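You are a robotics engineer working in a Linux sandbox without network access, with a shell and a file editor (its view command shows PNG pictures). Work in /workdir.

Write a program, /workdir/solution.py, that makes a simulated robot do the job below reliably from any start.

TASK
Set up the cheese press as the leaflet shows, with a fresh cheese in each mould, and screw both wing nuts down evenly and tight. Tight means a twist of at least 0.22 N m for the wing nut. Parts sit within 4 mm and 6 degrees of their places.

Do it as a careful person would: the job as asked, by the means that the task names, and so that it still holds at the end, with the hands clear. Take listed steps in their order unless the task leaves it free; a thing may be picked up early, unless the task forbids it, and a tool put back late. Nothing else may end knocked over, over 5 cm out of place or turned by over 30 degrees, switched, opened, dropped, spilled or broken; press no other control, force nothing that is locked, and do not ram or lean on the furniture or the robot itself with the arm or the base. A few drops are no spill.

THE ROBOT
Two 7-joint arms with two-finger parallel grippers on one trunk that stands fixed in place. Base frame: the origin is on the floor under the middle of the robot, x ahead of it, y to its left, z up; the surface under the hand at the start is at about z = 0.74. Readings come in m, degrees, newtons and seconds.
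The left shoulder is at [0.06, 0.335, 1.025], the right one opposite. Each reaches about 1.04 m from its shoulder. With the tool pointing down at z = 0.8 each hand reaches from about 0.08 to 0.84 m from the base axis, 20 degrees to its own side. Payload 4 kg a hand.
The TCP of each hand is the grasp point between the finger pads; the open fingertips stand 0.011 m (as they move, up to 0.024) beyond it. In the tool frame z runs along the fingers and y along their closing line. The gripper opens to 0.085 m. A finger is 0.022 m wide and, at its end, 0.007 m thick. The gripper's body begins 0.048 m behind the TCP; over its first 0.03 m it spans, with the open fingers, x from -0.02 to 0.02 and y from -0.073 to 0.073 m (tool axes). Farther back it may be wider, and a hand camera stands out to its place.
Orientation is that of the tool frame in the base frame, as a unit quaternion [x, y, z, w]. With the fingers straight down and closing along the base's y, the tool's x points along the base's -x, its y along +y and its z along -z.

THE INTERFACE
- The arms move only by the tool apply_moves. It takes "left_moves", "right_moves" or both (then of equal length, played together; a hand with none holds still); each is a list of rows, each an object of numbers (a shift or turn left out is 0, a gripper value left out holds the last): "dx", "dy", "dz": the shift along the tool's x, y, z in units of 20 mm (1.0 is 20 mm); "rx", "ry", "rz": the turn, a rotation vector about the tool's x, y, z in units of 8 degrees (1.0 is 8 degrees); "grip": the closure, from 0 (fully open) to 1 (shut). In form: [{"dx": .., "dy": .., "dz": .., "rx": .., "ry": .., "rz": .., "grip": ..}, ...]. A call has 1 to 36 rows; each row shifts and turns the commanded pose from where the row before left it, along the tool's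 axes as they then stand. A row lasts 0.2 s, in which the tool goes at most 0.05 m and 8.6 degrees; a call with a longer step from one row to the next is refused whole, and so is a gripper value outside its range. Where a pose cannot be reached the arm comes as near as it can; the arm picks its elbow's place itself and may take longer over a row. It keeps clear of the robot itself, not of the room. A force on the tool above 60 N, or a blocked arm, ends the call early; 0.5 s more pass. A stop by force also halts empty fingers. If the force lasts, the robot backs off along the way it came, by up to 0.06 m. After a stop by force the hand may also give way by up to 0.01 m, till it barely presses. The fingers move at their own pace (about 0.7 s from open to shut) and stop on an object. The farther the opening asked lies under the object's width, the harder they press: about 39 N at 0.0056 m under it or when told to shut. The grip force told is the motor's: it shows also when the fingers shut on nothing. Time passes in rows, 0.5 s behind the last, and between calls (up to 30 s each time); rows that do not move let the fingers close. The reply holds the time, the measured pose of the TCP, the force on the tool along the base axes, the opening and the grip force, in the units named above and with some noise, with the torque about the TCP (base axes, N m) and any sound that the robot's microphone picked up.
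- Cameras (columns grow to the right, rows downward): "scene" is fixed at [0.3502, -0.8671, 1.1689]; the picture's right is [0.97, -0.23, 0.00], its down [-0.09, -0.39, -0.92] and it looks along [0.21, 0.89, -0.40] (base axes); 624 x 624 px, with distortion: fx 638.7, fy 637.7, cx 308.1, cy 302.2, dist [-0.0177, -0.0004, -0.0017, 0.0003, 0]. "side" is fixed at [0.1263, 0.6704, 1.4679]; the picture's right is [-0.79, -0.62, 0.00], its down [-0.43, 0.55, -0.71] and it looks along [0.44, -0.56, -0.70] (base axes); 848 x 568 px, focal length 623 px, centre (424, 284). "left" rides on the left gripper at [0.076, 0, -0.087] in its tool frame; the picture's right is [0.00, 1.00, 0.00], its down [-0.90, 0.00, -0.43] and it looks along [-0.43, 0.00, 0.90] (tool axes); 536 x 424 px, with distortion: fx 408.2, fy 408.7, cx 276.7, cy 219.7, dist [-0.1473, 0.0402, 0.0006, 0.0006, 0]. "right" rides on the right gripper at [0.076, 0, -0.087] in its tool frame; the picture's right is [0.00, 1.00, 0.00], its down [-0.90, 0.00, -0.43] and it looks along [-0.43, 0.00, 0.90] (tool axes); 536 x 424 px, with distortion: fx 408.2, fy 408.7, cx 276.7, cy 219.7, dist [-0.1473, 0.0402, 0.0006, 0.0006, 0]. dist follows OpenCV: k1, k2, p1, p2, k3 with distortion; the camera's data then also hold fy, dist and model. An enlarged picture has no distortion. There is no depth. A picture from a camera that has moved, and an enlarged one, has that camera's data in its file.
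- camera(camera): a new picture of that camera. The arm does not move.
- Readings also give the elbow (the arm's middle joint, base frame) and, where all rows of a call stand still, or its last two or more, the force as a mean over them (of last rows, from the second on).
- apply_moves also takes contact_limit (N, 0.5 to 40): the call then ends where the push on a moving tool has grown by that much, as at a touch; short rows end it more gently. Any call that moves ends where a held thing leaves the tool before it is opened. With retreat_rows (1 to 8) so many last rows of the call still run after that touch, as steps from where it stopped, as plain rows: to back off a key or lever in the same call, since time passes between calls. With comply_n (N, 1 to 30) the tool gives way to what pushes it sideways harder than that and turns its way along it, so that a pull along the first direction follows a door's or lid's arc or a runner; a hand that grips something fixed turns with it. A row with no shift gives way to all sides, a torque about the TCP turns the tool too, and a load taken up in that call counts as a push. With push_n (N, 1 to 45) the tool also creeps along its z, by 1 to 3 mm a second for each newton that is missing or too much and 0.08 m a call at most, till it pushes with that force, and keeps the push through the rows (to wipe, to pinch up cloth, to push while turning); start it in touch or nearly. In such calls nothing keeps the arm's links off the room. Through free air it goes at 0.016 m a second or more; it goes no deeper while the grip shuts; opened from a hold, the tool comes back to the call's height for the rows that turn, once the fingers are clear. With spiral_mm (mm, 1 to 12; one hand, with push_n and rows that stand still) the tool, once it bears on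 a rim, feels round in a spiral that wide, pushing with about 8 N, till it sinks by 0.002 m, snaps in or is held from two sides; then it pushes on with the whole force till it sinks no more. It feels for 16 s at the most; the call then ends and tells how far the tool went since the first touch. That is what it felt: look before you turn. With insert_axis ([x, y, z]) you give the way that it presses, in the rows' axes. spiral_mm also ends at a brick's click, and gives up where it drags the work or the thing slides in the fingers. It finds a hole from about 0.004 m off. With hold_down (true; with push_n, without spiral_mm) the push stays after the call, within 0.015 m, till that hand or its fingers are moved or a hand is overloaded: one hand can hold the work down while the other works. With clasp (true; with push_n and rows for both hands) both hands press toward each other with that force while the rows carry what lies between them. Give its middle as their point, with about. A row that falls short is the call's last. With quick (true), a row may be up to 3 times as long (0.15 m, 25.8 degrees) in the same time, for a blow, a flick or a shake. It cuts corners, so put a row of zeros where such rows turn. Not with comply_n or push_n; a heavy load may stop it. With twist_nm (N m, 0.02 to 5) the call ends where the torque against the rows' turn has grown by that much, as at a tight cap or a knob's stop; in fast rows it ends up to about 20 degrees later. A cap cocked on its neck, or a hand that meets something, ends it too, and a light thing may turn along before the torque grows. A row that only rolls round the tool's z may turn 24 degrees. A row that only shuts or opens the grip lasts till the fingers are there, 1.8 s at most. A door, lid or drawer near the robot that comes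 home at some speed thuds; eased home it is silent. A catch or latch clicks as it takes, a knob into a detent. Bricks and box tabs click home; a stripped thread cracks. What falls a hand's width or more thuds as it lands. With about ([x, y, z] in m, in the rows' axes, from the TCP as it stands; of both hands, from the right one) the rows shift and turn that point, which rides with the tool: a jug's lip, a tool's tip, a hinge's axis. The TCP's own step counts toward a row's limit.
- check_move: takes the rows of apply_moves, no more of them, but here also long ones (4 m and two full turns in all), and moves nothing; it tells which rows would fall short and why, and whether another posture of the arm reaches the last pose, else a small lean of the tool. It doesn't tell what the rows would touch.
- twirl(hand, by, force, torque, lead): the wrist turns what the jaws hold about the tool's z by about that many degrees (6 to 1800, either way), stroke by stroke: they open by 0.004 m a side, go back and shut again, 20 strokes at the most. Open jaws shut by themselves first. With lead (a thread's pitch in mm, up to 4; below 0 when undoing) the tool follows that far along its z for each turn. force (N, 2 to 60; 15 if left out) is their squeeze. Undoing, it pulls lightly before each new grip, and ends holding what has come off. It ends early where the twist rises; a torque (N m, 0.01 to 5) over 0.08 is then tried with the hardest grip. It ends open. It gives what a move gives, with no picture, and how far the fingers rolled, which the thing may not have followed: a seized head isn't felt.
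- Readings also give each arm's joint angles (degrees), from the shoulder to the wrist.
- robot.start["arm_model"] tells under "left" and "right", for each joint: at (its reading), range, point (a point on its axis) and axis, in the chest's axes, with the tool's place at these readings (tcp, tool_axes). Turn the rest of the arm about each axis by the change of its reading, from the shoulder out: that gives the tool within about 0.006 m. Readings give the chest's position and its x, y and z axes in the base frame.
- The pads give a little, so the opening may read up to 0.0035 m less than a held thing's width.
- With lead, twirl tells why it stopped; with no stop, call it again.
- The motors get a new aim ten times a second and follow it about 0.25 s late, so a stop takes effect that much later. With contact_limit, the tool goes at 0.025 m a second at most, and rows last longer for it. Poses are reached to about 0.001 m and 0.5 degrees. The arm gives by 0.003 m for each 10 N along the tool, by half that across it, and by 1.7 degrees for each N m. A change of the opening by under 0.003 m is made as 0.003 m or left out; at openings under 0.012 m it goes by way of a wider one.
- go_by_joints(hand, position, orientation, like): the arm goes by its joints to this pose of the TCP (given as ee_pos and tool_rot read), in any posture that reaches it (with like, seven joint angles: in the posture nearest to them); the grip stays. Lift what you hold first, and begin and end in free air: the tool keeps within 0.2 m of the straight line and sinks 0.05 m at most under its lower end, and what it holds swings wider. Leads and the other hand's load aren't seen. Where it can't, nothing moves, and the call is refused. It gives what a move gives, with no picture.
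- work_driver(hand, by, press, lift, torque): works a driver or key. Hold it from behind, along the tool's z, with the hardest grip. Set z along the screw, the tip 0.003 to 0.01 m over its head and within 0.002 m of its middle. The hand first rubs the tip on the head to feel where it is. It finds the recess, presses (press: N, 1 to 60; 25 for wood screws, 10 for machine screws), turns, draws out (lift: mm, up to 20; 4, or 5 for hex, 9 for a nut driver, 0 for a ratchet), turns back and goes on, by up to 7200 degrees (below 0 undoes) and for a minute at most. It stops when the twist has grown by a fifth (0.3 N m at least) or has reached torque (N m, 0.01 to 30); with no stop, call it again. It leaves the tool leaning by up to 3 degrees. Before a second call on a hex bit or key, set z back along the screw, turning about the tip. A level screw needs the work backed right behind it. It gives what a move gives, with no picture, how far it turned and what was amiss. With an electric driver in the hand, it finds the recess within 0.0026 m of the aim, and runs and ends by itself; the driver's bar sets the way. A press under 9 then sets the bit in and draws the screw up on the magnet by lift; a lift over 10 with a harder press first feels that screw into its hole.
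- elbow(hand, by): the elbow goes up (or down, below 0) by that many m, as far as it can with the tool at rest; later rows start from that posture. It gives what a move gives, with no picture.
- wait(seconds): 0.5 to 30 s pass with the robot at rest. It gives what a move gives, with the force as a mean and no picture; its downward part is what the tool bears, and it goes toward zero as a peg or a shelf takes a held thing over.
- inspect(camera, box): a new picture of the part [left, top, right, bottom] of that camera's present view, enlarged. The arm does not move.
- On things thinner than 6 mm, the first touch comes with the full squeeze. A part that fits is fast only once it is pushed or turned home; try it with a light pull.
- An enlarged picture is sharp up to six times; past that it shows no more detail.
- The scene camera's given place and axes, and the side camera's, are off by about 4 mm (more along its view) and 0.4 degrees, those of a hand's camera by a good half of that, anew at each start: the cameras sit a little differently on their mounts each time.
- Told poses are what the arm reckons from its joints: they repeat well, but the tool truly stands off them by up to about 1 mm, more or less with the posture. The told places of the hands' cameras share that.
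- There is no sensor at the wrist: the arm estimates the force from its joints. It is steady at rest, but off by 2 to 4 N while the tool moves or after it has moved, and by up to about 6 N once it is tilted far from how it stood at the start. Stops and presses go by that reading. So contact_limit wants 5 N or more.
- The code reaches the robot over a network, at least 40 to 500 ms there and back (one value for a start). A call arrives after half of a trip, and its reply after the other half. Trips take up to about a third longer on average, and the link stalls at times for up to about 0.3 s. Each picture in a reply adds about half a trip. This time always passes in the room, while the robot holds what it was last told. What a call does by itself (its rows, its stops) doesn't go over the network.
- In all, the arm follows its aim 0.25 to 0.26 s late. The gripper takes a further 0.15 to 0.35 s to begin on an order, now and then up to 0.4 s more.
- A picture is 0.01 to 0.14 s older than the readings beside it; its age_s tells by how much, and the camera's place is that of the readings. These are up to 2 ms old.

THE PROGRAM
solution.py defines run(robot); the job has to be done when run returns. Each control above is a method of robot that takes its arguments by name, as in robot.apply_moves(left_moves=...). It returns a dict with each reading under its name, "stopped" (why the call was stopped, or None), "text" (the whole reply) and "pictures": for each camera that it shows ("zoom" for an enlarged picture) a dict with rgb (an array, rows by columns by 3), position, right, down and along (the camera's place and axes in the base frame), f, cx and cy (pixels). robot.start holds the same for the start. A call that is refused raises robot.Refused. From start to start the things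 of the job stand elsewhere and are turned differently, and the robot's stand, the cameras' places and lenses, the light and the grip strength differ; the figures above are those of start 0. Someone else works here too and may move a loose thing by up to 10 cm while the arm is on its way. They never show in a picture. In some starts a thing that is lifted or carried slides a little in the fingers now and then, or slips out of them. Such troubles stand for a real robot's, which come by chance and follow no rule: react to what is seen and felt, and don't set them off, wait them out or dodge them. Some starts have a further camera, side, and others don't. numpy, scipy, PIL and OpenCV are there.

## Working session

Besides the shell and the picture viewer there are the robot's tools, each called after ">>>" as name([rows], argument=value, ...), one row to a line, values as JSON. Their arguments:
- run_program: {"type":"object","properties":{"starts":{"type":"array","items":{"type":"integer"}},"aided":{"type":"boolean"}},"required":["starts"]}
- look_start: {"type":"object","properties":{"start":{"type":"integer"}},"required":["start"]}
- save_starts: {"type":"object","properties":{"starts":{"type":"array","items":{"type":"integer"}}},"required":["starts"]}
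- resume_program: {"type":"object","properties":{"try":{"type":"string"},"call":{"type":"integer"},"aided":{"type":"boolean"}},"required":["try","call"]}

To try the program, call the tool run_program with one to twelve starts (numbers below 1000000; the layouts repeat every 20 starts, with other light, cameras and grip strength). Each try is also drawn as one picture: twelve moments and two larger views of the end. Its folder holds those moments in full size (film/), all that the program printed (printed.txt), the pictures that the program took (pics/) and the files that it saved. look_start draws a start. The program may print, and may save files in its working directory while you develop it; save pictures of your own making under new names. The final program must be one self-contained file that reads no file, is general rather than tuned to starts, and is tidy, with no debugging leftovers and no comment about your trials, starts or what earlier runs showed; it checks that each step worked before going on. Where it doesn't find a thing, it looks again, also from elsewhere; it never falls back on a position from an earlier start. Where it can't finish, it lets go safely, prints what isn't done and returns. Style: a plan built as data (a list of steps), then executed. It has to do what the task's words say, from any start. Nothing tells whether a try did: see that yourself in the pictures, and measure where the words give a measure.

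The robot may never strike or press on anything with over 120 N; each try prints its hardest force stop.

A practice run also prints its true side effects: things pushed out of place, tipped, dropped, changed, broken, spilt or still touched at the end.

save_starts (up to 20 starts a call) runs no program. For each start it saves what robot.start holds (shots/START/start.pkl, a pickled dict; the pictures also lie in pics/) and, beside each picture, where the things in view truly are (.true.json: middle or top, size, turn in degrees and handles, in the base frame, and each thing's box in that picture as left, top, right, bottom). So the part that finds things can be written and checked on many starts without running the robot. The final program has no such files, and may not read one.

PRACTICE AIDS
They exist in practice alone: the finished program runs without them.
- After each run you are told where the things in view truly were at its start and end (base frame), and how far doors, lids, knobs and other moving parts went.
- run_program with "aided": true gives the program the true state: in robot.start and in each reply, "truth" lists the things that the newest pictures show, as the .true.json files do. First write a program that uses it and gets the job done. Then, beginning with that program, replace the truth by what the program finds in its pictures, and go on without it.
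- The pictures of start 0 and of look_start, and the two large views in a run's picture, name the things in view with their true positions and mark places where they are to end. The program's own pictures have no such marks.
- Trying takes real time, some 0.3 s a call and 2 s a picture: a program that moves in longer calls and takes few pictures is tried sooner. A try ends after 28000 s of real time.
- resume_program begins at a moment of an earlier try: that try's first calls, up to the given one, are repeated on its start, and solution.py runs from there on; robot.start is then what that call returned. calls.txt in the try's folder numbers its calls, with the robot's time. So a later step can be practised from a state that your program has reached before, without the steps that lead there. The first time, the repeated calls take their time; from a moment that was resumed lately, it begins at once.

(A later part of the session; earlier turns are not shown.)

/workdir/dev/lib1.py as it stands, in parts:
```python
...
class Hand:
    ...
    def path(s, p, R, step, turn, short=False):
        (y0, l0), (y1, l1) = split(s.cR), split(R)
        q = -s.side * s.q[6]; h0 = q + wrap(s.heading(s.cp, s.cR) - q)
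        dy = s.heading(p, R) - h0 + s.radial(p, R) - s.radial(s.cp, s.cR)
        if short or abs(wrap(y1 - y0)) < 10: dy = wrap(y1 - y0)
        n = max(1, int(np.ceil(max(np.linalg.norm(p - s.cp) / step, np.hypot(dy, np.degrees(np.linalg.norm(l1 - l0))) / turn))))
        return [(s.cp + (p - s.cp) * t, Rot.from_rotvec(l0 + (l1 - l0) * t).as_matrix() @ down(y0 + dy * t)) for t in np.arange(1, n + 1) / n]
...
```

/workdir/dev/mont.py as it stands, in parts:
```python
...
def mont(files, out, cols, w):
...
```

View /tmp/a.png

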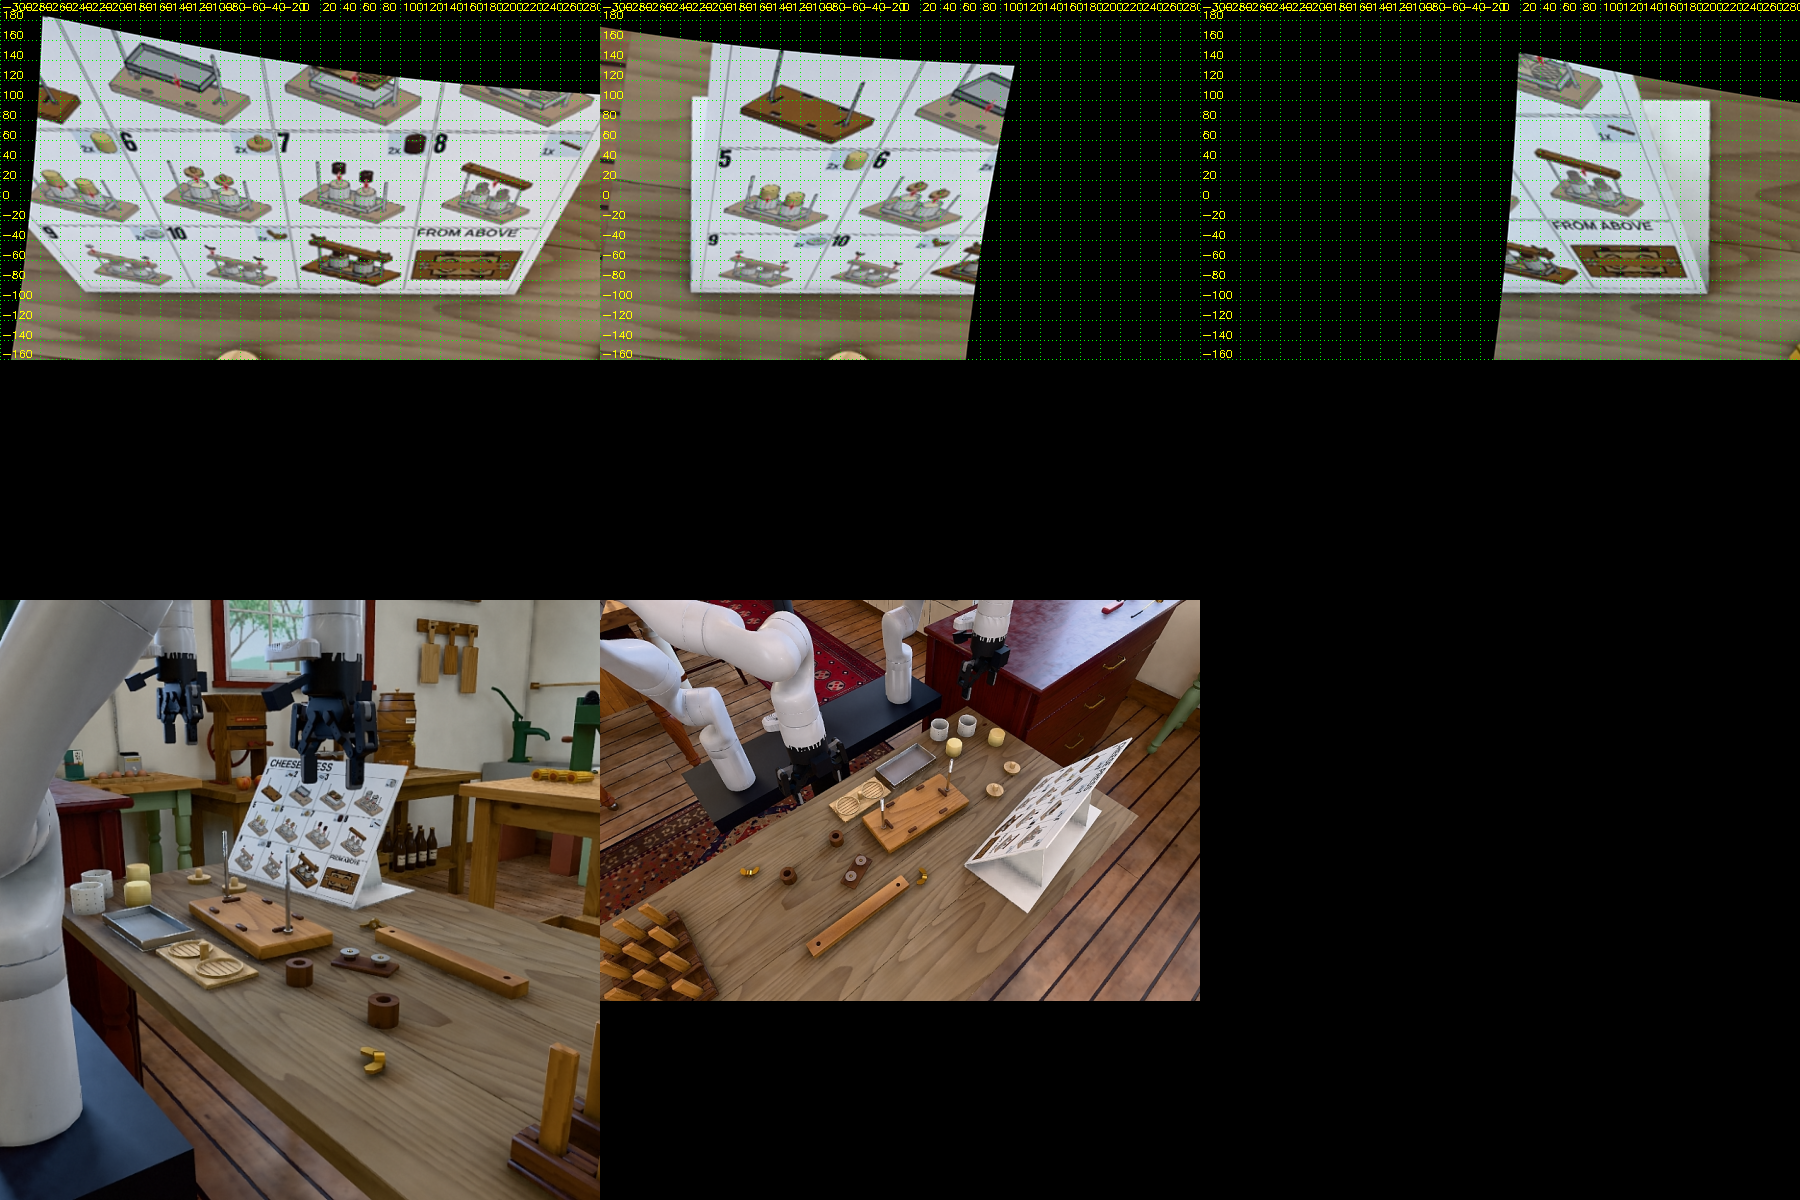

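```bash
cd /workdir
cat > src/a_geometry.py <<'E'
"""Sets up the cheese press: finds every part with the hand cameras, stacks the parts in the
leaflet's order and screws both wing nuts down in turns until they are tight.

Lengths are in metres and angles in degrees, except in the part models, which are in millimetres.
"""
import itertools
from collections import namedtuple

import cv2
import numpy as np
from scipy.spatial.transform import Rotation

MM = 0.001
TABLE = 0.74
X, Y, Z = np.eye(3)


class Trouble(Exception):
    """A step did not work out; it may be tried again."""


class GiveUp(Exception):
    """The job cannot go on."""


# ------------------------------------------------------------------------------------ geometry

def spin(axis, degrees):
    return cv2.Rodrigues(np.radians(degrees) * np.asarray(axis, float))[0]


def turn_of(matrix):
    """The rotation vector of a matrix, in degrees."""
    return np.degrees(Rotation.from_matrix(matrix).as_rotvec())


def wrap(angle, period=360.0):
    return (angle + period / 2) % period - period / 2


def bearing(vector):
    return np.degrees(np.arctan2(vector[1], vector[0]))


def norm(vector):
    return np.linalg.norm(vector, axis=-1)


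def unit(vector):
    return vector / np.maximum(norm(vector), 1e-12)[..., None]


def level(vector):
    return np.array([vector[0], vector[1], 0.0])


class Pose:
    """A frame: its origin p and its axes, the columns of R."""

    def __init__(self, p=(0, 0, 0), R=np.eye(3)):
        self.p, self.R = np.array(p, float), R

    @staticmethod
    def flat(x, y, z, yaw=0.0):
        return Pose((x, y, z), spin(Z, yaw))

    def __matmul__(self, other):
        return Pose(self(other.p), self.R @ other.R)

    def __call__(self, points):
        return points @ self.R.T + self.p

    def local(self, points):
        return (points - self.p) @ self.R

    def inverse(self):
        return Pose(-self.p @ self.R, self.R.T)

    def shifted(self, shift):
        return Pose(self.p + shift, self.R)

    def turned(self, vector, about=None):
        """Turned by a rotation vector in degrees, about its origin or another point."""
        R = spin(vector, 1.0)
        about = self.p if about is None else about
        return Pose(about + R @ (self.p - about), R @ self.R)

    @property
    def yaw(self):
        return bearing(self.R[:, 0])

    @property
    def tilt(self):
        return np.degrees(np.arccos(np.clip(self.R[2, 2], -1, 1)))


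class Prism:
    """A convex outline drawn out along z."""

    def __init__(self, outline, low, high, pose):
        sides = np.roll(outline, -1, 0) - outline
        normals = unit(np.c_[sides[:, 1], -sides[:, 0]])
        normals *= np.sign(((outline - outline.mean(0)) * normals).sum(1))[:, None]
        self.normals = np.vstack([np.c_[normals, np.zeros(len(normals))], Z, -Z])
        self.offsets = np.r_[(normals * outline).sum(1), high, -low]
        self.pose = pose

    def chord(self, points, eye):
        """The share of each line from a point to the eye that runs inside."""
        points, eye = self.pose.local(points), self.pose.local(eye)
        rate = (eye - points) @ self.normals.T
        rate[np.abs(rate) < 1e-12] = 1e-12
        cut = (self.offsets - points @ self.normals.T) / rate
        enter = np.where(rate < 0, cut, 0).max(1).clip(0)
        return (np.where(rate > 0, cut, 1).min(1) - enter).clip(0)


class Drum:
    """An upright cylinder, hollow if it has a bore."""

    def __init__(self, centre, radius, low, high, bore):
        self.centre, self.radius, self.low, self.high, self.bore = centre, radius, low, high, bore

    def chord(self, points, eye):
        ray = eye - points
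        rise = np.where(np.abs(ray[:, 2]) < 1e-12, 1e-12, ray[:, 2])
        ends = np.sort((np.array([self.low, self.high]) - points[:, 2:]) / rise[:, None], 1).clip(0, 1)
        start, run = points[:, :2] - self.centre, ray[:, :2]
        square = (run ** 2).sum(1) + 1e-16
        middle = -(start * run).sum(1) / square

        def inside(radius):
            half = np.sqrt((middle ** 2 - ((start ** 2).sum(1) - radius ** 2) / square).clip(0))
            return (np.minimum(middle + half, ends[:, 1]) - np.maximum(middle - half, ends[:, 0])).clip(0)

        return inside(self.radius) - inside(self.bore)


def rectangle(length, width, at=(0, 0)):
    return np.array([(-1, -1), (1, -1), (1, 1), (-1, 1)]) * (length / 2, width / 2) + at


class Shape:
    """A model in millimetres: edges to look for, solids that hide edges, and points to keep clear of."""

    def __init__(self, spacing):
        self.spacing = spacing
        self.edges = np.zeros((0, 7))
        self.skin = np.zeros((0, 3))
        self.walls, self.solids = [], []

    def add_edges(self, points, tangents, weight):
        if weight:
            rows = np.c_[points * MM, np.broadcast_to(tangents, points.shape), np.full(len(points), weight)]
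            self.edges = np.vstack([self.edges, rows])

    def line(self, start, end, weight=1.0, pose=Pose()):
        start, end = pose(np.array(start, float)), pose(np.array(end, float))
        count = max(1, round(norm(end - start) / self.spacing))
        self.add_edges(start + (end - start) * ((np.arange(count) + 0.5) / count)[:, None], unit(end - start), weight)
        return self

    def loop(self, outline, z, weight=1.0, pose=Pose()):
        for a, b in zip(outline, np.roll(outline, -1, 0)):
            self.line((*a, z), (*b, z), weight, pose)
        return self

    def ring(self, radius, z, weight=1.0, at=(0, 0)):
        angle = np.linspace(0, 2 * np.pi, max(16, round(2 * np.pi * radius / self.spacing)), endpoint=False)
        c, s = np.cos(angle), np.sin(angle)
        self.add_edges(np.c_[at[0] + radius * c, at[1] + radius * s, z + 0 * c], np.c_[-s, c, 0 * c], weight)
        return self

    def prism(self, outline, low, high, top=1.0, foot=0.4, pose=Pose()):
        outline = np.array(outline, float)
        self.solids.append(Prism(outline * MM, low * MM, high * MM, Pose(pose.p * MM, pose.R)))
        self.loop(outline, high, top, pose).loop(outline, low, foot, pose)
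        for corner in outline:
            self.line((*corner, low), (*corner, high), min(top, foot), pose)
        rim = np.vstack([np.linspace(a, b, int(norm(b - a) / 5) + 1, endpoint=False)
                         for a, b in zip(outline, np.roll(outline, -1, 0))])
        grid = np.mgrid[rim[:, 0].min():rim[:, 0].max():7, rim[:, 1].min():rim[:, 1].max():7].reshape(2, -1).T
        face = [q for q in grid if cv2.pointPolygonTest(outline.astype(np.float32), tuple(q), False) > 0]
        self.add_skin(rim, low, high, face, pose)
        return self

    def drum(self, radius, low, high, top=1.0, foot=0.4, side=0.7, bore=0.0, at=(0, 0)):
        self.solids.append(Drum(np.array(at) * MM, radius * MM, low * MM, high * MM, bore * MM))
        self.ring(radius, high, top, at).ring(radius, low, foot, at)
        if side:
            count = max(1, round((high - low) / self.spacing))
            heights = low + (high - low) * (np.arange(count) + 0.5) / count
            self.walls.append((np.array(at) * MM, radius * MM, heights * MM, side))
        circles = []
        for r in np.arange(radius, bore, -6):
            angle = np.linspace(0, 2 * np.pi, int(r * 1.4) + 4, endpoint=False)
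            circles.append(np.c_[np.cos(angle), np.sin(angle)] * r + at)
        self.add_skin(circles[0], low, high, np.vstack(circles), Pose())
        return self

    def add_skin(self, rim, low, high, face, pose):
        layers = [np.c_[rim, np.full(len(rim), z)] for z in np.linspace(low, high, int((high - low) / 12) + 2)]
        layers.append(np.c_[np.reshape(face, (-1, 2)), np.full(len(face), high)])
        self.skin = np.vstack([self.skin, pose(np.vstack(layers)) * MM])

    def outline(self, eye):
        """Points, tangents and weights of the edges, with the round walls' outlines as seen from eye."""
        rows = [self.edges]
        for centre, radius, heights, weight in self.walls:
            distance = norm(eye[:2] - centre)
            if distance > 1.5 * radius:
                for sign in (-1, 1):
                    angle = np.radians(bearing(eye[:2] - centre)) + sign * np.arccos(radius / distance)
                    x, y = centre + radius * np.array([np.cos(angle), np.sin(angle)])
                    rows.append(np.array([(x, y, z, 0, 0, 1, weight) for z in heights]))
        rows = np.vstack(rows)
        return rows[:, :3], rows[:, 3:6], rows[:, 6]

    def depth_inside(self, points, eye):
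        """How far the line of sight from each point runs through this shape."""
        return sum(solid.chord(points, eye) for solid in self.solids) * norm(eye - points)
E
cat > src/b_parts.py <<'E'


# --------------------------------------------------------------------------------------- parts

ROD, RING = 0.115, 0.046
BASE_TOP, ROD_TOP = 0.026, 0.158
WING = [(9, 2.3), (18, 4.5), (24, 13.5), (23, 21.5), (16, 22.6), (7.5, 11.5)]
NUT_HEIGHT = 0.0226
THREAD_PITCH = 0.00125


def add_rod(shape, x):
    shape.drum(4, 33, 157, top=0, foot=0, side=0.6, at=(x, 0)).ring(3, 158, 1.0, (x, 0))
    return shape


def base_shape():
    shape = Shape(5).prism(rectangle(290, 136), 0, 24, top=0.7, foot=0.3).loop(rectangle(286, 132), 26, 0.4)
    shape.prism(rectangle(286, 132), 24, 26, top=0, foot=0)
    shape.spacing = 2.5
    for at in itertools.product((-55, 55), (-54, 54)):
        shape.prism(rectangle(28, 10, at), 26, 34, top=0.6, foot=0.6)
    for side in (-1, 1):
        shape.prism(rectangle(10, 36, (side * 97.5, 0)), 26, 34, top=0.6, foot=0.6)
        add_rod(shape.drum(7, 26, 33, top=0, foot=0, side=0, at=(side * 115, 0)), side * 115)
    return shape


def pan_shape():
    shape = Shape(4).prism(rectangle(182, 94), 0, 4, top=0, foot=0.3)
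    for side in (-1, 1):
        shape.prism(rectangle(182, 3, (0, side * 45.5)), 4, 20, top=0, foot=0)
        shape.prism(rectangle(3, 88, (side * 89.5, 0)), 4, 20, top=0, foot=0)
    return shape.loop(rectangle(182, 94), 20).loop(rectangle(176, 88), 20, 0.6).loop(rectangle(176, 88), 4, 0.6)


def board_shape():
    shape = Shape(3.5).prism(rectangle(173, 85), 0, 8)
    for x in (-46, 46):
        shape.drum(35, 8, 13, top=0.8, foot=0.4, side=0, bore=32, at=(x, 0))
        shape.ring(32, 13, 0.8, (x, 0)).ring(32, 8, 0.4, (x, 0))
    return shape.drum(7, 8, 35, top=0.5, foot=0.3, side=0.5).ring(6, 36, 0.5)


def bar_shape():
    shape = Shape(4).prism(rectangle(276, 34), 0, 20)
    shape.spacing = 1.3
    return shape.ring(5.2, 20, 1.0, (-115, 0)).ring(5.2, 20, 1.0, (115, 0))


def nut_shape():
    shape = Shape(1.3).drum(9, 0, 12, top=0.7, foot=0.7, bore=4.2).ring(4.2, 12, 0.5)
    for side in (-1, 1):
        shape.prism(np.array(WING) * (side, 1), -2.5, 2.5, top=1, foot=1, pose=Pose(R=spin(X, 90)))
    return shape


def rest_shape():
    shape = Shape(2.5).prism(rectangle(92, 44), 0, 7)
    for x in (-25, 25):
        shape.drum(7, 7, 17, top=0, foot=0, side=0, at=(x, 0)).drum(3, 17, 22, top=0.6, foot=0, side=0, at=(x, 0))
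    return shape


def leaflet_shape():
    shape = Shape(7).line((-210, 0, 1), (210, 0, 1))
    card = Pose(R=spin(X, 63))
    shape.prism(rectangle(420, 297, (0, 148.5)), -2, 0, top=0, foot=0, pose=card)
    for x in (-210, 210):
        shape.line((x, 0, 0), (x, 297, 0), 1.0, card)
    return shape


# A colour is brightness, red over green and green over blue, in logs and relative to the table.
Colour = namedtuple("Colour", "mean spread spots")
Kind = namedtuple("Kind", "name shape period colours")


def spots_round(radius, z, at=(0, 0)):
    return [(at[0] + radius * np.cos(a), at[1] + radius * np.sin(a), z) for a in np.arange(8) * np.pi / 4]


def spots_over(xs, ys, z):
    return list(itertools.product(xs, ys, [z]))


ORANGE = (0.14, 0.135, 0.16), (0.25, 0.06, 0.11)
DARK_WOOD = (-0.45, 0.19, 0.0), (0.3, 0.1, 0.17)
BLACK = (-1.5, 0.2, 0.3), (0.6, 0.5, 0.6)
WHITE = (0.6, -0.2, -0.28), (0.45, 0.1, 0.12)
BRASS = (-0.05, 0.13, 1.1), (0.55, 0.15, 0.45)
BARE_TABLE = (-0.1, 0.02, 0.02), (0.4, 0.09, 0.1)

BASE = Kind("base", base_shape(), 180, [
    Colour(*ORANGE, spots_over((-130, -80, -30, 30, 80, 130), (-55, -30, 30, 55), 26)),
    Colour(*DARK_WOOD, spots_over((-55, 55), (-54, 54), 34) + spots_over((-97.5, 97.5), (0,), 34))])
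PAN = Kind("whey pan", pan_shape(), 180, [
    Colour((0.4, -0.15, -0.27), (0.6, 0.17, 0.15), spots_over((-75, -40, 0, 40, 75), (-30, 0, 30), 4))])
BOARD = Kind("draining board", board_shape(), 180, [
    Colour((0.48, -0.02, 0.01), (0.25, 0.07, 0.09), spots_over((-78, -46, -18, 18, 46, 78), (-35, -5, 5, 35), 8))])
MOULD = Kind("mould", Shape(2.5).drum(30, 0, 50, bore=27.6).ring(27.6, 50).ring(27.6, 0, 0.4), 0, [
    Colour((0.5, -0.2, -0.28), (0.55, 0.12, 0.15), spots_round(27.5, 50))])
CHEESE = Kind("cheese", Shape(2.5).drum(25.5, 2, 42, top=0.6).drum(23, 42, 44, foot=0, side=0), 0, [
    Colour((0.7, -0.13, 0.04), (0.25, 0.08, 0.11), spots_round(17, 44) + spots_round(7, 44))])
FOLLOWER = Kind("follower", Shape(2).drum(26, 0, 12).drum(8, 12, 29, top=0.5).ring(6, 31), 0, [
    Colour((0.4, 0.0, 0.05), (0.28, 0.07, 0.1), spots_round(19, 12))])
PUSHER = Kind("pusher block", Shape(2).drum(19, 0, 30, bore=9.5).ring(9.5, 30), 0, [
    Colour(*DARK_WOOD, spots_round(14, 30)), Colour(*BLACK, spots_round(3, 30))])
BAR = Kind("crossbar", bar_shape(), 180, [
    Colour(*ORANGE, spots_over((-130, -90, -45, 0, 45, 90, 130), (-9, 9), 20)),
    Colour((-1.0, 0.2, 0.2), (0.8, 0.4, 0.5), spots_over((-115, 115), (0,), 20))])
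WASHER = Kind("washer", Shape(1.3).drum(14, 0, 4, bore=4.5).ring(4.5, 4), 0, [
    Colour((0.4, -0.16, -0.26), (0.65, 0.17, 0.14), spots_round(9, 4))])
NUT = Kind("wing nut", nut_shape(), 180, [
    Colour(*BRASS, [(-18, 0, 15), (-14, 0, 9), (0, 0, 6), (14, 0, 9), (18, 0, 15)])])
REST = Kind("washer rest", rest_shape(), 180, [
    Colour(*DARK_WOOD, spots_over((-40, -6, 0, 6, 40), (-15, 15), 7))])
LEAFLET = Kind("leaflet", leaflet_shape(), 360, [
    Colour(*WHITE, spots_over(range(-200, 201, 25), (6,), 4)),
    Colour(*BARE_TABLE, spots_over((-225, 225), (5, 10), 4) + spots_over((-150, -50, 50, 150), (-10,), 4))])
ROD_END = Shape(1.0).drum(4, -28, -1, top=0.3, foot=0, side=0.5).ring(3, 0)

# How a part's frame sits over the table in the ways that it may rest.
UPRIGHT = Pose()
ON_POST = Pose((0, 0, 0.017))
NUT_LYING = Pose((0, -0.011, 0.009), spin(X, -90))


# ------------------------------------------------------------------------------- the hand's body

FULL_OPENING = 0.0853
PAD_HALF = 0.011
WRIST = 0.3094


def fingertip(opening):
    """How far the fingertips stand beyond the TCP."""
    return np.sqrt(0.057 ** 2 - max(opening / 2 - 0.0063, 0) ** 2) - 0.033


def hand_boxes(opening):
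    """Boxes (lowest and highest corner, tool frame) that cover the hand; the first two are the pads."""
    half, tip = opening / 2, fingertip(opening)
    fingers = [((-PAD_HALF, half, tip - 0.0375), (PAD_HALF, half + 0.007, tip)),
               ((-0.008, half + 0.007, tip - 0.041), (0.008, half + 0.0135, tip - 0.007)),
               ((-0.019, half, -0.048), (0.019, half + 0.029, tip - 0.039)),
               ((-0.019, 0.0, -0.1), (0.019, 0.063 + 0.26 * half, -0.045))]
    boxes = []
    for low, high in fingers:
        boxes += [(low, high), ((low[0], -high[1], low[2]), (high[0], -low[1], high[2]))]
    return np.array(boxes + [((-0.038, -0.038, -0.135), (0.038, 0.038, -0.078)),
                             ((-0.054, -0.018, -0.125), (-0.03, 0.018, -0.081)),
                             ((0.03, -0.016, -0.12), (0.099, 0.016, -0.082)),
                             ((-0.046, -0.046, -0.172), (0.078, 0.046, -0.133)),
                             ((-0.048, -0.048, -0.35), (0.048, 0.048, -0.17))])


def finger_shape(opening):
    """The fingers as they block the hand camera's view."""
    shape = Shape(1)
    for low, high in hand_boxes(opening)[:8]:
        outline = rectangle(*(high - low + 0.0016)[:2], (high + low)[:2] / 2)
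        shape.solids.append(Prism(outline, low[2], high[2] + 0.0008, Pose()))
    return shape


def pad_strips(opening):
    """The light strips on the pads' sides that face the camera."""
    shape, half, tip = Shape(1.2), opening / MM / 2, fingertip(opening) / MM
    for side in (-1, 1):
        inner, outer = side * (half + 1.3), side * (half + 6.6)
        corners = [(11, inner, tip), (11, outer, tip), (11, outer, tip - 37.5), (11, inner, tip - 37.5)]
        for a, b, weight in zip(corners, np.roll(corners, -1, 0), (4, 1, 4, 1)):
            shape.line(a, b, weight)
    return shape
E
cat > src/c_vision.py <<'E'


# -------------------------------------------------------------------------------------- vision

Fit = namedtuple("Fit", "pose quality seen doubt")


def freedom(shifts=(), turns=()):
    """The ways a pose may be off: shift vectors, and rotation vectors in degrees, each at its full range."""
    return np.array([(*shift, 0, 0, 0) for shift in shifts] + [(0, 0, 0, *turn) for turn in turns], float)


def displaced(pose, twist):
    return pose.turned(twist[3:]).shifted(twist[:3])


def sample(image, pixels):
    shape = pixels.shape[:-1]
    pixels = pixels.astype(np.float32).reshape(shape[0], -1, 2)
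    values = cv2.remap(image, pixels, None, cv2.INTER_LINEAR, borderMode=cv2.BORDER_REPLICATE)
    return values.reshape(shape + image.shape[2:])


def edge_field(image, floor):
    """Each pixel's edge as a vector at twice the angle of its normal, near unit length where it is clear."""
    dx, dy = (cv2.Sobel(image, -1, *order) / 8 for order in ((1, 0), (0, 1)))
    xx, yy, xy = (dx * dx).sum(2), (dy * dy).sum(2), (dx * dy).sum(2)
    return np.dstack([xx - yy, 2 * xy]) / (xx + yy + floor ** 2)[..., None]


def doubled(normals):
    return np.c_[normals[:, 0] ** 2 - normals[:, 1] ** 2, 2 * normals[:, 0] * normals[:, 1]]


class View:
    """One picture, its camera's pose and what stands in its way as (shape, pose) pairs."""

    def __init__(self, picture, camera, screens=()):
        self.camera, self.screens = camera, list(screens)
        self.focal = np.array([picture["f"], picture.get("fy", picture["f"])])
        self.centre = np.array([picture["cx"], picture["cy"]])
        self.lens = picture.get("dist", np.zeros(5))
        self.rgb = cv2.GaussianBlur(picture["rgb"].astype(np.float32), (0, 0), 0.8)
        self.size = np.array(self.rgb.shape[1::-1])
        self.image = np.log(self.rgb + 40)
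        self.floor = max(0.02, 3 * np.median(norm(cv2.Sobel(self.image, -1, 1, 0) / 8)))

    def project(self, points):
        local = self.camera.local(points)
        flat = (local[..., :2] / np.maximum(local[..., 2:], 0.01)).clip(-1.3, 1.3)
        x, y = flat[..., 0], flat[..., 1]
        square = x * x + y * y
        k1, k2, p1, p2, k3 = self.lens
        bent = flat * (1 + square * (k1 + square * (k2 + square * k3)))[..., None]
        bent += np.stack([2 * p1 * x * y + p2 * (square + 2 * x * x), p1 * (square + 2 * y * y) + 2 * p2 * x * y], -1)
        return bent * self.focal + self.centre

    def framed(self, pixels, margin=4):
        return ((pixels > margin) & (pixels < self.size - 1 - margin)).all(-1)

    def shows(self, points, screens=()):
        shown = self.framed(self.project(points))
        for shape, pose in [*self.screens, *screens]:
            if shape.solids and shown.any():
                shown[shown] = shape.depth_inside(pose.local(points[shown]), pose.local(self.camera.p)) < 0.0008
        return shown

    def colours(self):
        """The picture in the terms of a Colour: the many brown pixels give the table's own."""
        logs = np.log(self.rgb + 8)
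        colours = np.dstack([logs.mean(2), -np.diff(logs, axis=2)])
        brown = ((colours > (3.9, 0.08, 0.12)) & (colours < (5.4, 0.38, 0.55))).all(2)
        return colours - (np.median(colours[brown], 0) if brown.any() else 0)


class Trace:
    """The visible edges of a posed shape in one view, and how they move in it with the pose."""

    def __init__(self, view, shape, pose, free, screens):
        points, tangents, weights = shape.outline(pose.local(view.camera.p))
        points, tangents = pose(points), tangents @ pose.R.T
        shown = view.shows(points, [(shape, pose), *screens])
        self.view, self.points, self.tangents, self.weights = view, points[shown], tangents[shown], weights[shown]
        self.origin, self.free = pose, free
        self.scale = view.focal[0] / max(view.camera.local(pose.p)[2], 0.08)
        self.place(pose)

    def place(self, pose):
        move = pose @ self.origin.inverse()
        points, project = move(self.points), self.view.project
        self.pixels = project(points)
        self.along = unit(project(points + self.tangents @ move.R.T * 1e-4) - self.pixels)
        self.normals = self.along[:, ::-1] * (1, -1)
        rates = self.free[:, None, :3] + np.cross(np.radians(self.free[:, None, 3:]), points - pose.p)
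        self.flow = (project(points + 0.01 * rates) - self.pixels) / 0.01
        self.slopes = (self.flow * self.normals).sum(2).T

    def vote(self, steps, blur):
        """For each trial step in the free ways, the weight of the edges that land on an edge of the picture."""
        field = cv2.GaussianBlur(edge_field(self.view.image, 1.5 * self.view.floor), (0, 0), blur)
        keep = slice(None, None, len(self.weights) // 250 + 1)
        pixels = self.pixels[keep] + np.tensordot(steps, self.flow[:, keep], 1)
        return (sample(field, pixels) * doubled(self.normals[keep])).sum(2) @ self.weights[keep] * keep.step

    def match(self, window):
        """The distance in pixels from each edge to the nearest clear one in the picture, and how clear that is."""
        offsets = np.arange(-2 * window - 1, 2 * window + 1.1, 0.5)
        across = self.pixels[:, None] + offsets[:, None] * self.normals[:, None]
        profile = sum(sample(self.view.image, across + t * self.along[:, None]) for t in (-2, -1, 0, 1, 2)) / 5
        step = norm(profile[:, 2:] - profile[:, :-2])
        left, middle, right = step[:, :-2], step[:, 1:-1], step[:, 2:]
        clear = middle ** 2 / (middle ** 2 + self.view.floor ** 2) * ((middle >= left) & (middle > right))
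        clear *= np.sqrt(middle / (middle.max(1, keepdims=True) + 1e-9))
        best = (clear * np.exp(-0.5 * (offsets[2:-2] / window) ** 2)).argmax(1)
        at = np.arange(len(best)), best
        fraction = (left[at] - right[at]) / np.minimum(left[at] - 2 * middle[at] + right[at], -1e-9) / 2
        return offsets[2:-2][best] + 0.5 * fraction.clip(-1, 1), clear[at]


def trial_steps(slopes, weights):
    """A grid over the free ways, dense where they move the edges much, and its spacing in pixels."""
    strengths, ways = np.linalg.eigh((slopes.T * weights) @ slopes / weights.sum())
    spans, spacing = np.sqrt(strengths.clip(0)), 1.0
    while np.prod(2 * np.round(spans / spacing) + 1) > 4000:
        spacing *= 1.2
    counts = np.round(spans / spacing).astype(int)
    axes = [np.arange(-n, n + 1) / max(n, 1) for n in counts]
    return np.stack(np.meshgrid(*axes), -1).reshape(-1, len(axes)) @ ways.T, spacing


def settle(views, shape, guess, free, screens, step, window):
    """Draws the shape's edges onto the pictures' edges, from the guess moved by step."""
    traces = [Trace(view, shape, displaced(guess, step @ free), free, screens) for view in views]
    traces = [trace for trace in traces if len(trace.weights)]
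    if not traces:
        return Fit(guess, 0.0, 0.0, np.inf)
    for narrowing in (1.0, 0.7, 0.5, 0.3, 0.0, 0.0, 0.0):
        firmness, pull, hits = np.eye(len(free)) * 3.0, -3.0 * step, 0.0
        for trace in traces:
            trace.place(displaced(guess, step @ free))
            slack = np.hypot(0.7, 0.00025 * trace.scale)
            width = max(slack, narrowing * window)
            gaps, clear = trace.match(width + 0.5)
            weights = trace.weights * clear / (1 + (gaps / width / 1.5) ** 2) ** 2 / (3 * slack ** 2)
            firmness += (trace.slopes.T * weights) @ trace.slopes
            pull += (trace.slopes.T * weights) @ gaps
            hits += (trace.weights * clear) @ np.exp(-0.5 * (gaps / slack) ** 2)
        step = step + np.linalg.solve(firmness, pull)
    seen = sum(trace.weights.sum() for trace in traces)
    doubt = np.sqrt(np.trace(free[:, :2].T @ np.linalg.inv(firmness) @ free[:, :2]))
    return Fit(displaced(guess, step @ free), hits / seen, seen / shape.edges[:, 6].sum(), doubt)


def fit(views, shape, guess, free, screens=()):
    """The pose near the guess at which the shape's edges best match the views."""
    traces = [Trace(view, shape, guess, free, screens) for view in views]
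    traces = [trace for trace in traces if len(trace.weights) > 5]
    if not traces:
        return Fit(guess, 0.0, 0.0, np.inf)
    steps, spacing = trial_steps(np.vstack([t.slopes for t in traces]), np.hstack([t.weights for t in traces]))
    votes = sum(trace.vote(steps, 0.6 * spacing) for trace in traces)
    fits = []
    for _ in range(3):
        step = steps[votes.argmax()]
        fits.append(settle([t.view for t in traces], shape, guess, free, screens, step, 1.5 * spacing + 1))
        votes[np.abs((steps - step) @ traces[0].slopes.T).mean(1) < spacing + 1] = -np.inf
    return max(fits, key=lambda found: found.quality)


def on_table(kind, rest, shift, turn):
    """The freedom of a part that rests on something level."""
    turns = [turn * Z] if kind.period or abs(rest.R[2, 2]) < 0.99 else []
    return freedom([shift * X, shift * Y], turns)


class Chart:
    """Pictures from above, redrawn on level planes, in which parts are searched all over."""

    CELL = 0.0025

    def __init__(self, views, low, high):
        self.views, self.low = views, np.array(low)
        axes = [np.arange(a, b, self.CELL) for a, b in zip(low, high)]
        self.grid = np.stack(np.meshgrid(*axes), -1)
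        self.layers, self.planes = [], {}
        for view in views:
            u, v = np.meshgrid(*(np.arange(0, n, 4) for n in view.size))
            rays = np.dstack([(np.dstack([u, v]) - view.centre) / view.focal, np.ones(u.shape)]).reshape(-1, 3)
            ends = view.camera(rays * 0.25)
            free = view.shows(ends).reshape(u.shape) | ~view.framed(view.project(ends)).reshape(u.shape)
            free = cv2.resize(cv2.erode(free.astype(np.float32), np.ones((5, 5))), tuple(map(int, view.size)))
            self.layers.append(np.dstack([cv2.GaussianBlur(view.image, (0, 0), 0.6), view.colours(), free]))

    def plane(self, z):
        """The edge field, the colours and what is seen at all, for things at height z."""
        if z not in self.planes:
            points = np.dstack([self.grid, np.full(self.grid.shape[:2], TABLE + z)])
            total = np.zeros(self.grid.shape[:2] + (6,), np.float32)
            for view, layer in zip(self.views, self.layers):
                pixels = view.project(points)
                inside = view.framed(pixels)
                if inside.any():
                    box = np.ix_(*(np.flatnonzero(inside.any(axis)) for axis in (1, 0)))
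                    drawn = np.dstack([sample(part.copy(), pixels[box]) for part in (layer[..., :3], layer[..., 3:])])
                    weight = inside[box] * drawn[..., 6] / (0.1 + norm((pixels[box] - view.centre) / view.focal) ** 2)
                    field = edge_field(drawn[..., :3].copy(), 2.2 * view.floor)
                    total[box] += np.dstack([field, drawn[..., 3:6], np.ones(weight.shape)]) * weight[..., None]
            mean = total[..., :5] / np.maximum(total[..., 5:], 1e-6)
            self.planes[z] = cv2.GaussianBlur(mean[..., :2], (0, 0), 0.7), mean[..., 2:], total[..., 5] > 0.1
        return self.planes[z]

    def gather(self, image, points, values):
        """At each cell, the sum over the points of their values times the image at their offset."""
        cells = np.round(points[:, :2] / self.CELL).astype(int)
        reach = np.abs(cells).max(0)
        stamp = np.zeros((2 * reach[1] + 1, 2 * reach[0] + 1, values.shape[1]), np.float32)
        np.add.at(stamp, tuple((cells + reach).T[::-1]), values)
        padded = cv2.copyMakeBorder(image, *map(int, reach[[1, 1, 0, 0]]), cv2.BORDER_CONSTANT)
        return cv2.matchTemplate(padded, stamp, cv2.TM_CCORR)

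    def search(self, kind, rest, count):
        """Places on the table where the kind may rest in this way, the likeliest first, with their scores."""
        points, tangents, weights = kind.shape.outline(rest.local(Z))
        shown = kind.shape.depth_inside(points, rest.local(Z)) < 0.0008
        points, tangents = rest(points), tangents @ rest.R.T
        shown &= (np.abs(tangents[:, 2]) < 0.2) & (weights >= 0.5) & (points[:, 2] < 0.07)
        points, tangents, weights = points[shown], tangents[shown], weights[shown] / weights[shown].sum()
        heights = np.round(points[:, 2] / 0.004) * 0.004
        tints = []
        for colour in kind.colours:
            spots = rest(np.array(colour.spots) * MM)
            colours = self.plane(np.round(spots[:, 2].mean() / 0.004) * 0.004)
            likeness = np.exp(-0.5 * norm((colours[1] - colour.mean) / colour.spread) ** 2) * colours[2]
            tints.append((likeness.astype(np.float32), spots))
        radius = norm(points[:, :2]).max()
        period = kind.period if abs(rest.R[2, 2]) > 0.99 else 360
        yaws = np.arange(0, period, np.degrees(2.4 * self.CELL / radius)) if period else [0.0]
        if kind is LEAFLET:
            yaws = np.arange(-120, -59, 2.0)
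        best, best_yaw = np.zeros(self.grid.shape[:2]), np.zeros(self.grid.shape[:2])
        for yaw in yaws:
            turn = Pose(R=spin(Z, yaw))
            stamps = -doubled(turn(tangents)) * weights[:, None]
            edges = sum(self.gather(self.plane(z)[0], turn(points[heights == z]), stamps[heights == z])
                        for z in np.unique(heights))
            likeness = np.mean([self.gather(image, turn(spots), np.full((len(spots), 1), 1 / len(spots)))
                                for image, spots in tints], 0)
            score = edges * likeness
            best_yaw[score > best] = yaw
            best = np.maximum(best, score)
        found = []
        for _ in range(count):
            cell = np.unravel_index(best.argmax(), best.shape)
            found.append((best[cell], Pose.flat(*self.grid[cell], TABLE, best_yaw[cell]) @ rest))
            best[norm(self.grid - self.grid[cell]) < min(radius, 0.03)] = 0
        return found
E
cat > dev/vis.py <<'E'
import pickle, sys, glob, time
exec(open('/workdir/src/a_geometry.py').read()+open('/workdir/src/b_parts.py').read()+open('/workdir/src/c_vision.py').read())
sys.path.insert(0,'/workdir/dev'); from mont import mont
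np.set_printoptions(precision=2,suppress=True,linewidth=170)
KIND={'cheese press base':BASE,'whey pan':PAN,'draining board':BOARD,'cheese mould':MOULD,'fresh cheese':CHEESE,'follower':FOLLOWER,'pusher block':PUSHER,'washer':WASHER,'crossbar':BAR,'wing nut':NUT}
def campose(pic): 
    u,_,vt=np.linalg.svd(np.c_[pic['right'],pic['down'],pic['along']]); return Pose(pic['position'],u@vt)
def truepose(t):
    P=Pose.flat(*t['centre'][:2],t['foot_top_z'][0],t['yaw'])
    if t['name']=='wing nut' and t['tilt']>45: return Pose.flat(*t['centre'][:2],TABLE,t['yaw']+180)@NUT_LYING
    return P
def draw(view,items,k=2,im=None):
    if im is None: im=cv2.resize(np.clip(view.rgb[:,:,::-1],0,255).astype(np.uint8),None,fx=k,fy=k,interpolation=cv2.INTER_CUBIC)
    for shape,pose,col,*scr in items:
        t=Trace(view,shape,pose,freedom([X]),scr[0] if scr else ())
        for u,v in t.pixels: cv2.circle(im,(int(((u+.5)*k-.5)*16),int(((v+.5)*k-.5)*16)),14,col,-1,cv2.LINE_AA,4)
    return im
E
cat > dev/t1.py <<'E'
exec(open('dev/vis.py').read())
log=pickle.load(open('runs/004_start0/log.pkl','rb')); _,truth=pickle.load(open('runs/010_start0/log.pkl','rb'))
ims=[]
for i,n in [(2,'wing nut'),(4,'pusher block'),(6,'washer'),(8,'draining board'),(10,'cheese press base'),(12,'crossbar'),(14,'whey pan'),(16,'cheese mould'),(18,'fresh cheese'),(20,'follower'),(9,'cheese press base'),(13,'whey pan')]:
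    pic=log[i][1]; v=View(pic,campose(pic)); K=KIND[n]
    t=min([t for t in truth if t['name']==n],key=lambda t:norm(v.project(np.array(t['centre']))-v.size/2)); P=truepose(t)
    t0=time.time(); f=fit([v],K.shape,P,freedom([.006*X,.006*Y,.004*Z],[3*Z] if K.period else []))
    print(n,(f.pose.p-P.p)*1000,'%.2f q %.2f seen %.2f doubt %.2f floor %.3f t %.2f'%(wrap(f.pose.yaw-P.yaw),f.quality,f.seen,f.doubt*1000,v.floor,time.time()-t0))
    it=[(K.shape,f.pose,(0,255,0))]
    if n=='washer': it.append((REST.shape,Pose.flat(.61,-.246,.74,-87).shifted(f.pose.p-P.p),(255,255,0)))
    ims.append(draw(v,it))
mont(ims,'/tmp/a.png',3,660)
E
python3 dev/t1.py
```

```text
wing nut [-0.9  -2.29 -3.12] 0.33 q 0.55 seen 0.59 doubt 0.66 floor 0.020 t 0.09
pusher block [ 1.69  0.61 -2.5 ] 0.00 q 0.92 seen 0.88 doubt 0.37 floor 0.020 t 0.04
washer [ 0.72 -0.73 -1.07] 0.00 q 0.92 seen 0.92 doubt 0.88 floor 0.020 t 0.04
draining board [ 2.17 -0.71 -3.5 ] 0.21 q 0.60 seen 0.83 doubt 0.19 floor 0.020 t 0.11
cheese press base [ 1.73 -0.74 -2.81] 0.09 q 0.53 seen 0.99 doubt 0.20 floor 0.020 t 0.11
crossbar [ 2.1   0.5  -3.05] -0.66 q 0.81 seen 0.86 doubt 0.28 floor 0.020 t 0.06
whey pan [ 2.76  1.06 -3.28] 0.01 q 0.62 seen 0.81 doubt 0.20 floor 0.023 t 0.07
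cheese mould [ 2.63  1.41 -2.77] 0.00 q 0.84 seen 0.90 doubt 0.26 floor 0.024 t 0.06
fresh cheese [ 1.37  1.63 -2.84] 0.00 q 0.69 seen 1.07 doubt 0.40 floor 0.028 t 0.05
follower [ 0.93  0.66 -2.8 ] 0.00 q 0.85 seen 0.88 doubt 0.36 floor 0.033 t 0.04
cheese press base [ 0.88 -0.25 -3.52] 0.10 q 0.48 seen 0.87 doubt 0.15 floor 0.020 t 0.12
whey pan [-2.65  0.19 -4.42] 0.06 q 0.59 seen 0.88 doubt 0.10 floor 0.025 t 0.07
```

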